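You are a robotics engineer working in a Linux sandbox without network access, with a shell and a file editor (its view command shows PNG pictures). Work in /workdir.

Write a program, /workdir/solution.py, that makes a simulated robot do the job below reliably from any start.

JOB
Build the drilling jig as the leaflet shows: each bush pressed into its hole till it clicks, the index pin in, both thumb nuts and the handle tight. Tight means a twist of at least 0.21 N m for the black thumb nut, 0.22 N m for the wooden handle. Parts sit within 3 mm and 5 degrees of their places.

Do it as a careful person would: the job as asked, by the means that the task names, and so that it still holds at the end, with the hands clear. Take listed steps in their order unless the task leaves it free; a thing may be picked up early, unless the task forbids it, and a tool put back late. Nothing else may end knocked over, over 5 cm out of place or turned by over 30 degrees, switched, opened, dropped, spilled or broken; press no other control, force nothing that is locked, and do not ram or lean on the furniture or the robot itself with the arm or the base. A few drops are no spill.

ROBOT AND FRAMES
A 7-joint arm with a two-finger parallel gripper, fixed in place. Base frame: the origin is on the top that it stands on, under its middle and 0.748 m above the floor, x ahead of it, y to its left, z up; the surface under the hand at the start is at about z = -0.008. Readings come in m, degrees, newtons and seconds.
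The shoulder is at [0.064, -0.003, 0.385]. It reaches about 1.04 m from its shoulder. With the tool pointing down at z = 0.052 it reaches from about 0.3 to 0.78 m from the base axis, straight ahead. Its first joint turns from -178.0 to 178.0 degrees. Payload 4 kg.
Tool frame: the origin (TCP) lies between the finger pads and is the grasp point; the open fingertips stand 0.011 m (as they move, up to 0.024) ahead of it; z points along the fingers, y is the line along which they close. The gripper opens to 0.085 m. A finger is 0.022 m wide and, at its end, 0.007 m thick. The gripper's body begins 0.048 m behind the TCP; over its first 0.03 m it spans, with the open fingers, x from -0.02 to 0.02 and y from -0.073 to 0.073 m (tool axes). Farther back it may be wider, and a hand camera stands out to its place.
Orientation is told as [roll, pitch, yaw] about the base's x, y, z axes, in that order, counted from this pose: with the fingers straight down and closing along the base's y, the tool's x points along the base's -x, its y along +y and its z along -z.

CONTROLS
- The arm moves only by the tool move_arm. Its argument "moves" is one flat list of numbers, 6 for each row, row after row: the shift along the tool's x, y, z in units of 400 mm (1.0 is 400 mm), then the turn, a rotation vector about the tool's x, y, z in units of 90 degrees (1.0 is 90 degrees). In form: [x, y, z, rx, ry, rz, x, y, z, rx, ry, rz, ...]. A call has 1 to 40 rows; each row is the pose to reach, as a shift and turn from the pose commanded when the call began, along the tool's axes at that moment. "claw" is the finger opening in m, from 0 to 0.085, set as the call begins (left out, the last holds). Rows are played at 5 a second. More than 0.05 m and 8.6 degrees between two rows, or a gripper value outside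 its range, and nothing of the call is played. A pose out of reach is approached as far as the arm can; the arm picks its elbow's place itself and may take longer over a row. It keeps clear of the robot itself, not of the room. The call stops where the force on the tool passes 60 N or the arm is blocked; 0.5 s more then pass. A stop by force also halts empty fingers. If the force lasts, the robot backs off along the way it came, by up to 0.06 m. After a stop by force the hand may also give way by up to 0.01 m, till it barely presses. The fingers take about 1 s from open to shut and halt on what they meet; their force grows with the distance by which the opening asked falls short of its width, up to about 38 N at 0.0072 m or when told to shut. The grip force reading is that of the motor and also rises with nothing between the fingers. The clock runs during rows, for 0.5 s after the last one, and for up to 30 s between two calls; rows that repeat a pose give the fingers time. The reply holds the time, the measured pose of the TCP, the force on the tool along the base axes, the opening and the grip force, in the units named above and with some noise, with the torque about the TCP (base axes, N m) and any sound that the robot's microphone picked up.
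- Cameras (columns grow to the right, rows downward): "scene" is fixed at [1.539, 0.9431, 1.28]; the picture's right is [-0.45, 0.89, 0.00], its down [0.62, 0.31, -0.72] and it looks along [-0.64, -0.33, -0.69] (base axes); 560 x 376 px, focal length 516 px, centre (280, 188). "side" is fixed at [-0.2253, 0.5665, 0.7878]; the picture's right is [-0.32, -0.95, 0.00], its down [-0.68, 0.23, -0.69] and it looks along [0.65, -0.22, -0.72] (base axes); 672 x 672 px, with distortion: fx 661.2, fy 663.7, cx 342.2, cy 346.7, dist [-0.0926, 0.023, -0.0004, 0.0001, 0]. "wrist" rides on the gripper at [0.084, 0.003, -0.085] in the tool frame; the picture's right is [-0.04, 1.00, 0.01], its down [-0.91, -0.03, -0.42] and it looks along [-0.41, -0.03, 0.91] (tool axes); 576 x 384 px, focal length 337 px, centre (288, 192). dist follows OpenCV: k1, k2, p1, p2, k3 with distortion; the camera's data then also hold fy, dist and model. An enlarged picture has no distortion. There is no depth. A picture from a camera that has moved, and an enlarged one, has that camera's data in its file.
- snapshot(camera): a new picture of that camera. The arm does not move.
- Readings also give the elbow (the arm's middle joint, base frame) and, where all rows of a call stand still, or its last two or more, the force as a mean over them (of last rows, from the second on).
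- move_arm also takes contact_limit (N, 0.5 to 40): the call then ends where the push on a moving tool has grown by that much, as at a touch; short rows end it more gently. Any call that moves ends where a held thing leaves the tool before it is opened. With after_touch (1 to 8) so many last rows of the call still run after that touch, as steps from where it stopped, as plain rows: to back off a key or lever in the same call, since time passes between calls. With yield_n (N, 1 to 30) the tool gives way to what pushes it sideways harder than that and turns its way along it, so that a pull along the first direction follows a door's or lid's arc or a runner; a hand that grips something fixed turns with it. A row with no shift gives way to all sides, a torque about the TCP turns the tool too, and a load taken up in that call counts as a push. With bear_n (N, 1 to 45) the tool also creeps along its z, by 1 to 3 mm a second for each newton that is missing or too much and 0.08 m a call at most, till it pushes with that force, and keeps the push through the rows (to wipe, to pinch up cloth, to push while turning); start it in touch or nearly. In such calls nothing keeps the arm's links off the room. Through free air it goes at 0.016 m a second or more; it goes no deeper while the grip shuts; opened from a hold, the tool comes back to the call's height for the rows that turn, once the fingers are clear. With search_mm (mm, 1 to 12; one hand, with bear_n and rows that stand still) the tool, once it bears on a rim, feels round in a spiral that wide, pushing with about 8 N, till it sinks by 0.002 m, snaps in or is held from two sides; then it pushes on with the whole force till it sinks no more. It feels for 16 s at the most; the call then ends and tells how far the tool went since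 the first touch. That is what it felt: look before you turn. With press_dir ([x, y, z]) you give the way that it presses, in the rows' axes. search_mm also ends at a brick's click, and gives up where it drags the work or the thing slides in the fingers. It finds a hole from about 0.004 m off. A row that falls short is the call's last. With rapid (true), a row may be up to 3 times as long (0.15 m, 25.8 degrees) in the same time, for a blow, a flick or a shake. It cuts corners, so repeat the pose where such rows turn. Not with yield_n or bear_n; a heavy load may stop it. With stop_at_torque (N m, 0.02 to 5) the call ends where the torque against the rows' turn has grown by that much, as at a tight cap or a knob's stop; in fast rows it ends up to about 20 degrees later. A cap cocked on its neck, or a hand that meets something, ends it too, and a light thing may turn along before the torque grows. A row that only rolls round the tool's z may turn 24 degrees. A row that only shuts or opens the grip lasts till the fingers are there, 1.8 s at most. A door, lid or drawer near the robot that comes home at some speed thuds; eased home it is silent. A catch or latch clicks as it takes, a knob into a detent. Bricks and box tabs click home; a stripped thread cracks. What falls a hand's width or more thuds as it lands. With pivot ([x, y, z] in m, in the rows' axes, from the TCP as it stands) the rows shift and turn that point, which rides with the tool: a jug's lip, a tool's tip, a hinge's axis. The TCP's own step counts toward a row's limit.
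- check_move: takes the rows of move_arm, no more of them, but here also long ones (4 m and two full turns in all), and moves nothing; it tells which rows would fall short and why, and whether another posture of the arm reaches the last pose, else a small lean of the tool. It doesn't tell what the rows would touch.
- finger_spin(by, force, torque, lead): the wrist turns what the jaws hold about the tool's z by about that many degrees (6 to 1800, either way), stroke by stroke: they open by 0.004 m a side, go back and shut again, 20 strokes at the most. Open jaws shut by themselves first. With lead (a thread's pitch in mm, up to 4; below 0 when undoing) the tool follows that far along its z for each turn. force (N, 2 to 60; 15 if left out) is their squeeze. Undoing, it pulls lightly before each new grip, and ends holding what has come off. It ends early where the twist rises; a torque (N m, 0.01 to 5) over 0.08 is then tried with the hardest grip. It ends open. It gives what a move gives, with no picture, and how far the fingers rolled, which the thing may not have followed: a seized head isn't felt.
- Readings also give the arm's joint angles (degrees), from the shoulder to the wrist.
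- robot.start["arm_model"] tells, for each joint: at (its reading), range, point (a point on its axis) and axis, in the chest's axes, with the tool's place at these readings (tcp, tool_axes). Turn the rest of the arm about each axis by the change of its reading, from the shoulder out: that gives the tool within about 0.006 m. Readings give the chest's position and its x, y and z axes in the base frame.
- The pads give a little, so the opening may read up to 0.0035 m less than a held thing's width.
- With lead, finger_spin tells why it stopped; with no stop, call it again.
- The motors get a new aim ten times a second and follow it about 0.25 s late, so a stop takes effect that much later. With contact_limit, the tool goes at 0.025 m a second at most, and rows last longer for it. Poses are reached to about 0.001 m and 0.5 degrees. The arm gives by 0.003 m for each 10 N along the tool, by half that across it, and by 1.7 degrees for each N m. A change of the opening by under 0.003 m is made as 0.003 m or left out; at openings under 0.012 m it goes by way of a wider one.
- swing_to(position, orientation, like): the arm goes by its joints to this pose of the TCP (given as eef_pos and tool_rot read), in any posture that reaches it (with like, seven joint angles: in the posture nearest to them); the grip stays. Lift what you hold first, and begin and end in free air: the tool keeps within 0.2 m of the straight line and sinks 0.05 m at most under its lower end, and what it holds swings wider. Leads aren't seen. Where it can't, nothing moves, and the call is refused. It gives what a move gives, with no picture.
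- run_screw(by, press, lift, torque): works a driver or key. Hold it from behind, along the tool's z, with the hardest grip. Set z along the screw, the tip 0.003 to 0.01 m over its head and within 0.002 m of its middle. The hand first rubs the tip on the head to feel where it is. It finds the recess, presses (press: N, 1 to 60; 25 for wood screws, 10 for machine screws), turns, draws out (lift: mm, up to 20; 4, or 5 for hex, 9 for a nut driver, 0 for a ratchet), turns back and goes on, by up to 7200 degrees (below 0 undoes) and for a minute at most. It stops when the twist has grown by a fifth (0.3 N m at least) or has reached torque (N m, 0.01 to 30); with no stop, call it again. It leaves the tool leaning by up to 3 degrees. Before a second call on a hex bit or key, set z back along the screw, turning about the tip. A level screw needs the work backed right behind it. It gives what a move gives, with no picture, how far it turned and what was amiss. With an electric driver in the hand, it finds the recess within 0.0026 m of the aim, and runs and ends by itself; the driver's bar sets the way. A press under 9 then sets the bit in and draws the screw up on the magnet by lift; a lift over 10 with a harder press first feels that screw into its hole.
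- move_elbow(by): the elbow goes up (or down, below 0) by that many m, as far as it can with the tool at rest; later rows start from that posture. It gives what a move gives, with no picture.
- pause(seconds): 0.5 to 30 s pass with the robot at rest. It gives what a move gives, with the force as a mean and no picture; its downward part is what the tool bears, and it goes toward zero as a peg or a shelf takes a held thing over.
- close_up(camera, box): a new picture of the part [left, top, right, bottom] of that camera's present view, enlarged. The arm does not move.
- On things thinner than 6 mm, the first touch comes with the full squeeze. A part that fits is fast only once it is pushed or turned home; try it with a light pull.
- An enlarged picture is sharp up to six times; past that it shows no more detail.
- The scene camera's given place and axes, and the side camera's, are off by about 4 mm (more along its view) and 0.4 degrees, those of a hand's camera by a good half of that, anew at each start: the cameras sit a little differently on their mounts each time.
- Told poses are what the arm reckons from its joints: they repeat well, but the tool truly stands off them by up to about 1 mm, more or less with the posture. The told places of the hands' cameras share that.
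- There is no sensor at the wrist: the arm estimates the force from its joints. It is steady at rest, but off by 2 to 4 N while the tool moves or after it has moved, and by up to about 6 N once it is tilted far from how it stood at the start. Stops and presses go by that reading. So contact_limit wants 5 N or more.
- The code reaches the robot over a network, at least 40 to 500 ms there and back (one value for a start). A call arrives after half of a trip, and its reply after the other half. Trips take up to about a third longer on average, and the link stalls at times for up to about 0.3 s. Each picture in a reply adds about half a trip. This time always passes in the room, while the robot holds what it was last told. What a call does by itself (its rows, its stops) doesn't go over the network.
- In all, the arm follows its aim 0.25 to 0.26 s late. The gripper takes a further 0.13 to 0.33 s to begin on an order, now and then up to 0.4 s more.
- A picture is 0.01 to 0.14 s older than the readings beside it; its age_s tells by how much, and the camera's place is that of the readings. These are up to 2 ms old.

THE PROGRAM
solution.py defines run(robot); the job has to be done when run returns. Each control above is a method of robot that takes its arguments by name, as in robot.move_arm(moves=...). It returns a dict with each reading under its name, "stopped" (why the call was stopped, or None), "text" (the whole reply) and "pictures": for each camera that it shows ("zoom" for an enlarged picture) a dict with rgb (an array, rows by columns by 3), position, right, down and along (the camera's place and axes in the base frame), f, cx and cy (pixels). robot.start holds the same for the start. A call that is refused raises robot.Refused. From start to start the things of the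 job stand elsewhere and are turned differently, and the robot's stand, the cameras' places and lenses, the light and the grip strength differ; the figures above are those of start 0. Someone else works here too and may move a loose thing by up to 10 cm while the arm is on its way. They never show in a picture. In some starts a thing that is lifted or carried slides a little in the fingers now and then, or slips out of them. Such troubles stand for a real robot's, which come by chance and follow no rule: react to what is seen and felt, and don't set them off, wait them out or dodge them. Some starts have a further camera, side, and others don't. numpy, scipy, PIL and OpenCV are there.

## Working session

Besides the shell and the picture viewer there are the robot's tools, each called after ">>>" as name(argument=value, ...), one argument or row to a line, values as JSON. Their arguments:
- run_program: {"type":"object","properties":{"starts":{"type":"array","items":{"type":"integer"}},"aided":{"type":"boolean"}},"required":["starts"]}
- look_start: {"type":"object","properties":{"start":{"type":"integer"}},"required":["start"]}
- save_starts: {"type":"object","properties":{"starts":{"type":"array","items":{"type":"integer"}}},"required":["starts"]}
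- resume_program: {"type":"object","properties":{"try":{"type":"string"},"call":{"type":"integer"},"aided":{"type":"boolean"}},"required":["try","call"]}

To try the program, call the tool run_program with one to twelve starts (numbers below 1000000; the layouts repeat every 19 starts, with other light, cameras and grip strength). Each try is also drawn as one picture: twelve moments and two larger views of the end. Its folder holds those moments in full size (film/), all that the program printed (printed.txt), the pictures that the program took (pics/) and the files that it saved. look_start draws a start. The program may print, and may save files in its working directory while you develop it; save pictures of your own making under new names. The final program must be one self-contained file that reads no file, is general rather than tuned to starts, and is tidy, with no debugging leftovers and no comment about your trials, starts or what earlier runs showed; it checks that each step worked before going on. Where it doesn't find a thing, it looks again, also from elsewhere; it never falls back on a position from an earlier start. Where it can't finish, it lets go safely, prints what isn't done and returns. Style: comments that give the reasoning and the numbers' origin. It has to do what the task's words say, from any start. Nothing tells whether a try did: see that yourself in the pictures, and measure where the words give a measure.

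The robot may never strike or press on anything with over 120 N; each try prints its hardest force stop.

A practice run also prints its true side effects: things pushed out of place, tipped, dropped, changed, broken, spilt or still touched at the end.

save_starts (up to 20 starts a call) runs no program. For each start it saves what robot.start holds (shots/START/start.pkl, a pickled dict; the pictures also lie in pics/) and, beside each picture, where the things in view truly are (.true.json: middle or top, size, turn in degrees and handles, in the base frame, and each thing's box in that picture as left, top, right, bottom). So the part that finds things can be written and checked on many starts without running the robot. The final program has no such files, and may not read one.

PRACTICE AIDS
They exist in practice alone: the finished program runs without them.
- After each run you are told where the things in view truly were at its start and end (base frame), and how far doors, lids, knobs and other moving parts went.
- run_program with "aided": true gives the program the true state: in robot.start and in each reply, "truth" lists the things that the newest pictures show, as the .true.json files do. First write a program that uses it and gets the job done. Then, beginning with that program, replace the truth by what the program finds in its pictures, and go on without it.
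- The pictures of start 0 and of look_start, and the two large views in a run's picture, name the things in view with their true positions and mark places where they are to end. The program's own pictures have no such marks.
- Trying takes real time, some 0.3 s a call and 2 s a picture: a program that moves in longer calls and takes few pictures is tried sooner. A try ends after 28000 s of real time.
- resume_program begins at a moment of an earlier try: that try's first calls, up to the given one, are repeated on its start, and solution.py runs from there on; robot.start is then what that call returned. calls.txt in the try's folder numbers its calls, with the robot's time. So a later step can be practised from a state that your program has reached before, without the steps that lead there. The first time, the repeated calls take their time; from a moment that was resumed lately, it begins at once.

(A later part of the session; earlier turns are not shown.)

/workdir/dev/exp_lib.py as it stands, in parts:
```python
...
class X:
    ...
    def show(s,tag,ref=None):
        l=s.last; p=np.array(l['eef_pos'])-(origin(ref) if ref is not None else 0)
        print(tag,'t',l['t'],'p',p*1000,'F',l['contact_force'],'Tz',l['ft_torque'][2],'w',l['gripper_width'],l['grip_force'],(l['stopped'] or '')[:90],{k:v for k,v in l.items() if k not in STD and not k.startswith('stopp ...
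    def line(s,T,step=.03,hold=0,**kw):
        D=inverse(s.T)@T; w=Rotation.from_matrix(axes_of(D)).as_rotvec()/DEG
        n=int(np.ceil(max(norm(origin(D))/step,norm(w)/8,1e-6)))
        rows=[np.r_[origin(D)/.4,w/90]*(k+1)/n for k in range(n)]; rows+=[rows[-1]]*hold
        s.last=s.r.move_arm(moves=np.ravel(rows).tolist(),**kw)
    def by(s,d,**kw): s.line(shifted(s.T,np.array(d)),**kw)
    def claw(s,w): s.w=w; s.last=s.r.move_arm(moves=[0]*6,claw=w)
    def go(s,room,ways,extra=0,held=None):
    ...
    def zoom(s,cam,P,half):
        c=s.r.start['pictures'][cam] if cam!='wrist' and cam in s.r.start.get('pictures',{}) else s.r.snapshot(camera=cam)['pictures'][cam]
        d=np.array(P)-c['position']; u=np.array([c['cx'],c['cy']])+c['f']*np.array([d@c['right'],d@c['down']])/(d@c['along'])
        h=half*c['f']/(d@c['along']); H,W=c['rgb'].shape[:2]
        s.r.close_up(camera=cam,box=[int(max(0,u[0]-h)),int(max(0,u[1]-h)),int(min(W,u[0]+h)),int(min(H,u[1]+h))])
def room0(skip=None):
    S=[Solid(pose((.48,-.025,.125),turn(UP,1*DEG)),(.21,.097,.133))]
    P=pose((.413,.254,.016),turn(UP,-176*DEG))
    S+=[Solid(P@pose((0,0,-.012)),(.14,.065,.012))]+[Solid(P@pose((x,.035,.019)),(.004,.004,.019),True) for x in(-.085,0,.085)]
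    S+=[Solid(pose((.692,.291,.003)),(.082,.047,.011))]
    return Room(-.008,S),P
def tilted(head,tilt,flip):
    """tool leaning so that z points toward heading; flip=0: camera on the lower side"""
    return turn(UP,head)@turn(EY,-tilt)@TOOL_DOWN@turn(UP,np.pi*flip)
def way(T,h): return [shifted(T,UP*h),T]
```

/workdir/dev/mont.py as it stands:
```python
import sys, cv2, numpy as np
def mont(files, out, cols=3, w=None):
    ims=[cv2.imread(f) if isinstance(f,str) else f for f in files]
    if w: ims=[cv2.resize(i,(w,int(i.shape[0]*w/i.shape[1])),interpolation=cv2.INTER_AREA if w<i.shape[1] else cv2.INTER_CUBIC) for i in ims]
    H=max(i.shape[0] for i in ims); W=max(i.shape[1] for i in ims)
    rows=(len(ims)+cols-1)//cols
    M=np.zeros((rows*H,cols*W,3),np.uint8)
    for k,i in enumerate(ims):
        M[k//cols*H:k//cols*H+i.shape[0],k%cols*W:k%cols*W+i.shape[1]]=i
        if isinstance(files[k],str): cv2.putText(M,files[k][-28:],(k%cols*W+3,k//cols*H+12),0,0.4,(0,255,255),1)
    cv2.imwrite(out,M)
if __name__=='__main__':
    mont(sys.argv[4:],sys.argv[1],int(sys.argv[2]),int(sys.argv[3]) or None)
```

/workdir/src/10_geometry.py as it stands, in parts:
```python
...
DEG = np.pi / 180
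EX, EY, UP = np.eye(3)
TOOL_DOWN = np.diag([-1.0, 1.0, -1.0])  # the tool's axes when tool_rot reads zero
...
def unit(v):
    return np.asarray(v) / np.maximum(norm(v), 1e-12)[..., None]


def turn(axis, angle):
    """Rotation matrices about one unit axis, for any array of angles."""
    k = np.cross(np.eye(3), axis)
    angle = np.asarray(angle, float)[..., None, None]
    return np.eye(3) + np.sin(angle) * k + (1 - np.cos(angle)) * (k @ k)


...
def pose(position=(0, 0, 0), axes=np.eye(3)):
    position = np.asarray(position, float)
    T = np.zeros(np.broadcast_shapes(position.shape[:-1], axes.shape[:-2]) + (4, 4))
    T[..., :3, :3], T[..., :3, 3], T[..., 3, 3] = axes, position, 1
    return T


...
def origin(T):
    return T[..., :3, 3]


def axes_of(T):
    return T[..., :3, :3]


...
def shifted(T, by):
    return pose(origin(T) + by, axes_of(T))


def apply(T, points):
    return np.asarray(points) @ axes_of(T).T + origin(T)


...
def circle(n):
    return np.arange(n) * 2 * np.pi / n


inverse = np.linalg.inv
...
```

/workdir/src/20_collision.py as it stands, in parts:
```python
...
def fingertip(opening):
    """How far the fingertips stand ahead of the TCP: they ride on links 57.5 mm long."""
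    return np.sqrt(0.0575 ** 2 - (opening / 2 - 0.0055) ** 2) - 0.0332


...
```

View /workdir/view/a.png

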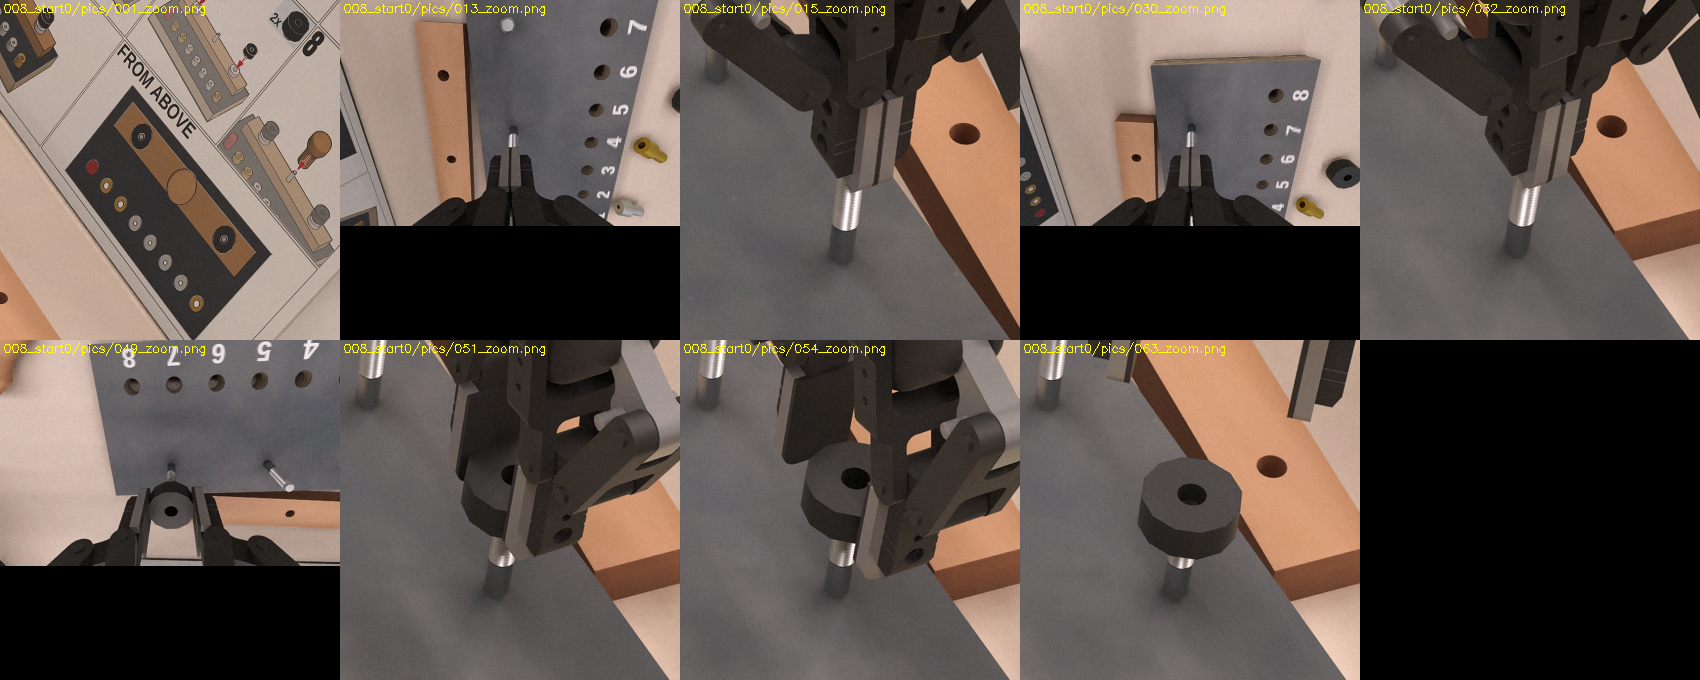

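```bash
cd /workdir; tail -7 runs/008_start0/calls.txt
cat src/10_geometry.py src/20_collision.py dev/exp_lib.py > solution.py; cat >> solution.py <<'E'
def tr(a,names):
    r=a.r.snapshot(camera='wrist')
    print('   ',[(x['name'][:3],x['centre'],x['yaw'],x['tilt']) for x in r['truth'] if x['name'][:3] in names and abs(x['centre'][1]-.25)<.08])
def run(robot):
    a=X(robot); room,P=room0(); G=a.T; a.show('start'); tr(a,('jig','bla'))
    for tq in (.26,.35,.5):
        a.last=robot.finger_spin(by=120,force=15,torque=tq,lead=1.25); a.show('spin %.2f'%tq,G); tr(a,('jig','bla'))
    a.claw(0); a.show('shut',G)
    for i in range(10):
        a.last=robot.move_arm(moves=[0,0,0,0,0,3/90]*3); print(a.last['tool_rot'],a.last['ft_torque'],a.last['contact_force'],a.last['gripper_width'],a.last.get('heard'))
    tr(a,('jig','bla'))
    a.claw(.056); a.by(UP*.07)
    # handle
    yaw=45*DEG; ax=turn(UP,yaw)@turn(EY,11*DEG)@EX; c=np.array([0.193,0.301,0.010]); knob=c-ax*.016
    R=tilted(yaw,40*DEG,0); tip=fingertip(.04)
    ways=[way(pose(knob-R[:,2]*(tip-.009),R),.06) for R in (tilted(yaw,40*DEG,0),tilted(yaw,40*DEG,1))]
    try: G=a.go(room,ways)[1]
    except AssertionError:
        R=tilted(yaw,-10*DEG,1)
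        G=a.go(room,[way(pose(knob-R[:,2]*(tip-.009),R),.06)])[1]
        a.line(shifted(G,UP*.004)); a.line(G,contact_limit=8); a.claw(0); a.show('shut',G); a.by(UP*.02); a.show('lift',G)
        M=pose(knob+[.03,.13,0],turn(UP,-60*DEG))@pose(-knob)
        a.line(shifted(M@G,UP*.02)); a.line(M@G); a.show('put',M@G); a.claw(.056); a.by(UP*.06)
        knob=apply(M,knob); c=apply(M,c); yaw-=60*DEG; ax=axes_of(M)@ax
        G=a.go(room,[way(pose(knob-R[:,2]*(tip-.009),R),.06) for R in (tilted(yaw,40*DEG,0),)])[1]
    a.line(shifted(G,UP*.004)); a.line(G,contact_limit=8); a.show('at',G); a.claw(0); a.show('shut',G)
    y=np.cross(-ax,UP); y=unit(y)
    B=pose(c+ax*.031,np.c_[np.cross(y,-ax),y,-ax]); H=inverse(a.T)@B; H[1,3]=0
    a.by(UP*.07); a.show('lift',G)
    G=a.go(room,[way(P@pose((0,.035,.038),turn(UP,y))@inverse(H),.03) for y in circle(24)])[1]
    a.line(shifted(G,UP*.004)); a.line(shifted(G,UP*.003)); a.show('hover',G); hole=origin(G@H)
    a.r.close_up(camera='wrist',box=[0,0,576,384]); a.zoom('side',hole,.07)
    a.by(-UP*.025,step=.002,contact_limit=6); a.show('touch',G); tr(a,('woo',))
    a.claw(.055); a.show('open',G); a.by(UP*.06); tr(a,('woo',)); a.zoom('side',hole,.07)
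    G=a.go(room,[way(pose(hole+UP*(.047-.004+tip-.009),turn(UP,y)@TOOL_DOWN),.05) for y in circle(12)])[1]
    a.line(shifted(G,UP*.004)); a.line(G,contact_limit=8); a.show('at',G)
    a.claw(0); a.show('shut',G); a.r.close_up(camera='wrist',box=[0,0,576,384])
    for i in range(9):
        t0=time.time()
        a.last=robot.finger_spin(by=720,force=15,torque=.35,lead=1.25); a.show('spin %.0f'%(time.time()-t0),G); tr(a,('woo','jig'))
        if a.last['stopped']: break
    a.claw(.06); a.by(UP*.06); a.zoom('side',hole,.07)
E
```

```text
44 79.3 s close_up
45 113.1 s finger_spin
46 179.1 s finger_spin
47 248.1 s finger_spin
48 249.4 s move_arm
49 250.7 s move_arm
50 250.9 s close_up
```

>>> resume_program(
  try="008_start0",
  call=47,
  aided=true,
)

```text
start 0: the program ran to its end; ended at 533 s after 65 calls; force stops 0; side effects: none; picture: runs/009_start0/film.png
truly, at the start (base frame, m): jig plate middle [0.413, 0.254, 0.023], turned -176.0 degrees; red index pin middle [0.81, 0.407, 0.012], turned 61.0 degrees; beech fence middle [0.456, 0.151, 0.001], turned -179.0 degrees; aluminium spacer middle [0.075, 0.409, -0.004], turned 122.0 degrees; aluminium spacer middle [0.235, 0.529, -0.004], turned 118.0 degrees; gold drill bush middle [0.444, 0.36, 0.001], turned 60.0 degrees; gold drill bush middle [0.764, 0.163, 0.001], turned -34.0 degrees; silver drill bush middle [0.689, 0.133, 0.001], turned -140.0 degrees; silver drill bush middle [0.432, 0.437, 0.001], turned -28.0 degrees; silver drill bush middle [0.643, 0.203, 0.001], turned -73.0 degrees; silver drill bush middle [0.526, 0.361, 0.001], turned 78.0 degrees; gold drill bush middle [0.631, 0.385, 0.001], turned -17.0 degrees; black thumb nut middle [0.387, 0.377, 0.001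], turned -173.0 degrees; black thumb nut middle [0.057, 0.355, 0.001], turned 72.0 degrees; wooden handle middle [0.193, 0.301, 0.01], turned 45.0 degrees; drilled block middle [0.692, 0.291, 0.003], turned 179.0 degrees
truly, at the end (base frame, m): jig plate middle [0.413, 0.254, 0.023], turned -176.0 degrees; red index pin middle [0.81, 0.407, 0.012], turned 61.0 degrees; beech fence middle [0.456, 0.159, 0.001], turned 179.0 degrees; aluminium spacer middle [0.075, 0.409, -0.004], turned 122.0 degrees; aluminium spacer middle [0.184, 0.456, -0.004], turned 111.0 degrees; gold drill bush middle [0.444, 0.36, 0.001], turned 60.0 degrees; gold drill bush middle [0.764, 0.163, 0.001], turned -34.0 degrees; silver drill bush middle [0.689, 0.133, 0.001], turned -140.0 degrees; silver drill bush middle [0.432, 0.437, 0.001], turned -28.0 degrees; silver drill bush middle [0.643, 0.203, 0.001], turned -73.0 degrees; silver drill bush middle [0.526, 0.361, 0.001], turned 78.0 degrees; gold drill bush middle [0.631, 0.385, 0.001], turned -17.0 degrees; black thumb nut middle [0.33, 0.214, 0.051], turned 160.0 degrees; black thumb nut middle [0.057, 0.355, 0.001], turned 72.0 degrees; wooden handle middle [0.415, 0.22, 0.065], turned -27.0 degrees; leaflet middle [0.483, -0.028, 0.125], turned -179.0 degrees
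 0.03 None
[-0.5, 0.5, 113.1] [0.34, -0.35, 0.37] [-2.7, -0.5, -0.6] 0.03 None
[-0.5, 0.6, 110.2] [0.27, -0.18, 0.26] [-1.2, -2.0, -1.2] 0.03 None
[-0.3, 0.1, 107.0] [0.42, -0.16, 0.22] [-3.1, -3.8, -1.0] 0.0296 None
    [('jig', [0.413, 0.255, 0.023], -176.0, 0), ('bla', [0.33, 0.214, 0.051], 160.0, 0)]
go 0 inf -0.025743175697426582 [ 99.43  74.63   0.   161.37 148.23  83.2  -42.78]
go 0 0.3490692170537274 0.037524542696101296 [ 63.7   42.59   0.   122.24  -7.61  24.85 -11.52]
shut t 311.8 p [-0.14  0.36  0.21] F [-0.1, -1.3, 0.2] Tz 0.12 w 0.0397 36.5  {}
lift t 312.7 p [-0.34  0.06 20.01] F [-1.8, -0.8, -1.8] Tz -0.03 w 0.0397 36.1  {}
put t 315.9 p [ 0.65  0.71 -0.09] F [-2.1, -0.8, 0.7] Tz 0.07 w 0.0397 36.2  {}
go 0 0.6696979595371279 0.027356450963933177 [ 86.08  59.08 -15.    99.38  60.82  60.91  19.67]
at t 326.8 p [-0.25 -0.43  0.35] F [0.1, -2.3, -3.1] Tz 0.52 w 0.0567 0.1  {}
shut t 328.8 p [-0.15 -0.53  0.85] F [-0.2, -1.9, -2.4] Tz 0.5 w 0.0399 38.2  {}
lift t 330.0 p [-0.55 -0.43 70.45] F [-0.5, -0.9, -3.5] Tz 0.2 w 0.0399 37.9  {}
go 11 0.5100129605033569 0.05 [ 10.2   60.12 -15.    75.27  -6.97  79.26 150.57]
hover t 340.1 p [-0.18 -0.01  3.79] F [-3.3, 0.2, -1.3] Tz -0.16 w 0.0399 38.0  {}
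touch t 343.7 p [ -0.78   0.59 -11.51] F [-2.2, -0.3, -0.5] Tz -0.38 w 0.0399 37.7 stopped in row 11: the force on the tool changed by as much as was asked; the commanded po {}
    [('woo', [0.415, 0.22, 0.073], -28.0, 0)]
open t 345.2 p [ -0.28  -0.31 -11.51] F [-2.2, -0.6, -1.8] Tz -0.33 w 0.0552 0.1  {}
    [('woo', [0.415, 0.22, 0.073], -28.0, 0)]
go 0 0.2614760250540393 0.05 [ 31.48  34.89   0.   110.87   0.    34.24 148.52]
at t 352.2 p [-0.64 -0.09  0.16] F [-0.7, -1.5, -1.9] Tz 0.11 w 0.0552 0.1  {}
shut t 353.6 p [-0.44  0.61  0.76] F [-2.4, 0.6, -1.3] Tz 0.14 w 0.038 37.9  {}
spin 31 t 405.6 p [-0.94  0.51 -1.84] F [-0.9, -0.5, -1.8] Tz 0.16 w 0.0567 0.0  {'fingers rolled': 720.0, 'strokes': 5}
    [('jig', [0.413, 0.254, 0.023], -176.0, 0), ('woo', [0.415, 0.22, 0.07], -28.0, 0)]
spin 31 t 458.7 p [-1.24  1.11 -4.04] F [-1.2, -0.9, -1.2] Tz 0.0 w 0.0567 0.1  {'fingers rolled': 720.0, 'strokes': 5}
    [('jig', [0.413, 0.254, 0.023], -176.0, 0), ('woo', [0.415, 0.22, 0.068], -28.0, 0)]
spin 40 t 530.1 p [-0.34  0.91 -5.24] F [-2.4, -0.8, -2.6] Tz 0.12 w 0.0565 0.2 the twist at the wrist rose to the torque asked for {'fingers rolled': 680.0, 'strokes': 6}
    [('jig', [0.413, 0.254, 0.023], -176.0, 0), ('woo', [0.415, 0.22, 0.065], -27.0, 0)]
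```

```bash
cd /workdir; d=$(ls -d runs/* | tail -1); head -24 $d/printed.txt; python3 dev/mont.py view/a.png 5 340 $(ls $d/pics/*zoom.png | tail -5)
```

```text
start t 248.1 p [329.7 214.1  70.9] F [-1.0, -0.4, -1.7] Tz 0.08 w 0.042 0.1 the twist at the wrist rose to the torque asked for {'fingers rolled': 606.0, 'strokes': 6}
    [('jig', [0.413, 0.255, 0.023], -176.0, 0), ('bla', [0.33, 0.214, 0.051], 165.0, 0)]
spin 0.26 t 260.6 p [-0.1  0.   0. ] F [-0.2, 0.0, -0.7] Tz 0.12 w 0.042 0.0 the twist at the wrist rose to the torque asked for {'fingers rolled': 2.0, 'strokes': 2}
    [('jig', [0.413, 0.255, 0.023], -176.0, 0), ('bla', [0.33, 0.214, 0.051], 163.0, 0)]
spin 0.35 t 273.0 p [-0.2  0.3  0. ] F [-0.7, 0.0, -1.7] Tz 0.04 w 0.042 0.0 the twist at the wrist rose to the torque asked for {'fingers rolled': 2.0, 'strokes': 2}
    [('jig', [0.413, 0.255, 0.023], -176.0, 0), ('bla', [0.33, 0.214, 0.051], 161.0, 0)]
spin 0.50 t 285.7 p [ 0.3 -0.1  0.1] F [-0.8, -2.0, -1.5] Tz 0.17 w 0.042 0.1 the twist at the wrist rose to the torque asked for {'fingers rolled': 1.0, 'strokes': 2}
    [('jig', [0.413, 0.255, 0.023], -176.0, 0), ('bla', [0.33, 0.214, 0.051], 160.0, 0)]
shut t 287.6 p [ 0.3 -0.1  0.1] F [-0.7, -1.9, -1.3] Tz 0.19 w 0.0279 37.6  {}
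[-0.2, 0.6, 134.9] [0.35, -0.22, 0.95] [-0.7, -1.9, -1.9] 0.0279 None
[-0.2, 0.7, 131.7] [0.35, -0.2, 0.99] [-1.6, -1.8, -1.9] 0.0288 None
[-0.2, 0.8, 128.6] [0.34, -0.31, 0.83] [-1.6, -2.4, -2.0] 0.0292 None
[-0.3, 0.3, 125.5] [0.25, -0.25, 0.73] [-1.6, 0.0, -0.8] 0.0296 None
[-0.3, 0.4, 122.2] [0.16, -0.2, 0.59] [-1.1, -1.0, -0.7] 0.0296 None
[-0.6, 0.5, 119.1] [0.3, -0.25, 0.4] [-1.2, -1.3, -1.3] 0.03 None
[-0.5, 0.6, 116.3] [0.41, -0.23, 0.49] [-1.6, -1.4, -0.3] 0.03 None
[-0.5, 0.5, 113.1] [0.34, -0.35, 0.37] [-2.7, -0.5, -0.6] 0.03 None
[-0.5, 0.6, 110.2] [0.27, -0.18, 0.26] [-1.2, -2.0, -1.2] 0.03 None
[-0.3, 0.1, 107.0] [0.42, -0.16, 0.22] [-3.1, -3.8, -1.0] 0.0296 None
    [('jig', [0.413, 0.255, 0.023], -176.0, 0), ('bla', [0.33, 0.214, 0.051], 160.0, 0)]
go 0 inf -0.025743175697426582 [ 99.43  74.63   0.   161.37 148.23  83.2  -42.78]
go 0 0.3490692170537274 0.037524542696101296 [ 63.7   42.59   0.   122.24  -7.61  24.85 -11.52]
shut t 311.8 p [-0.14  0.36  0.21] F [-0.1, -1.3, 0.2] Tz 0.12 w 0.0397 36.5  {}
lift t 312.7 p [-0.34  0.06 20.01] F [-1.8, -0.8, -1.8] Tz -0.03 w 0.0397 36.1  {}
```

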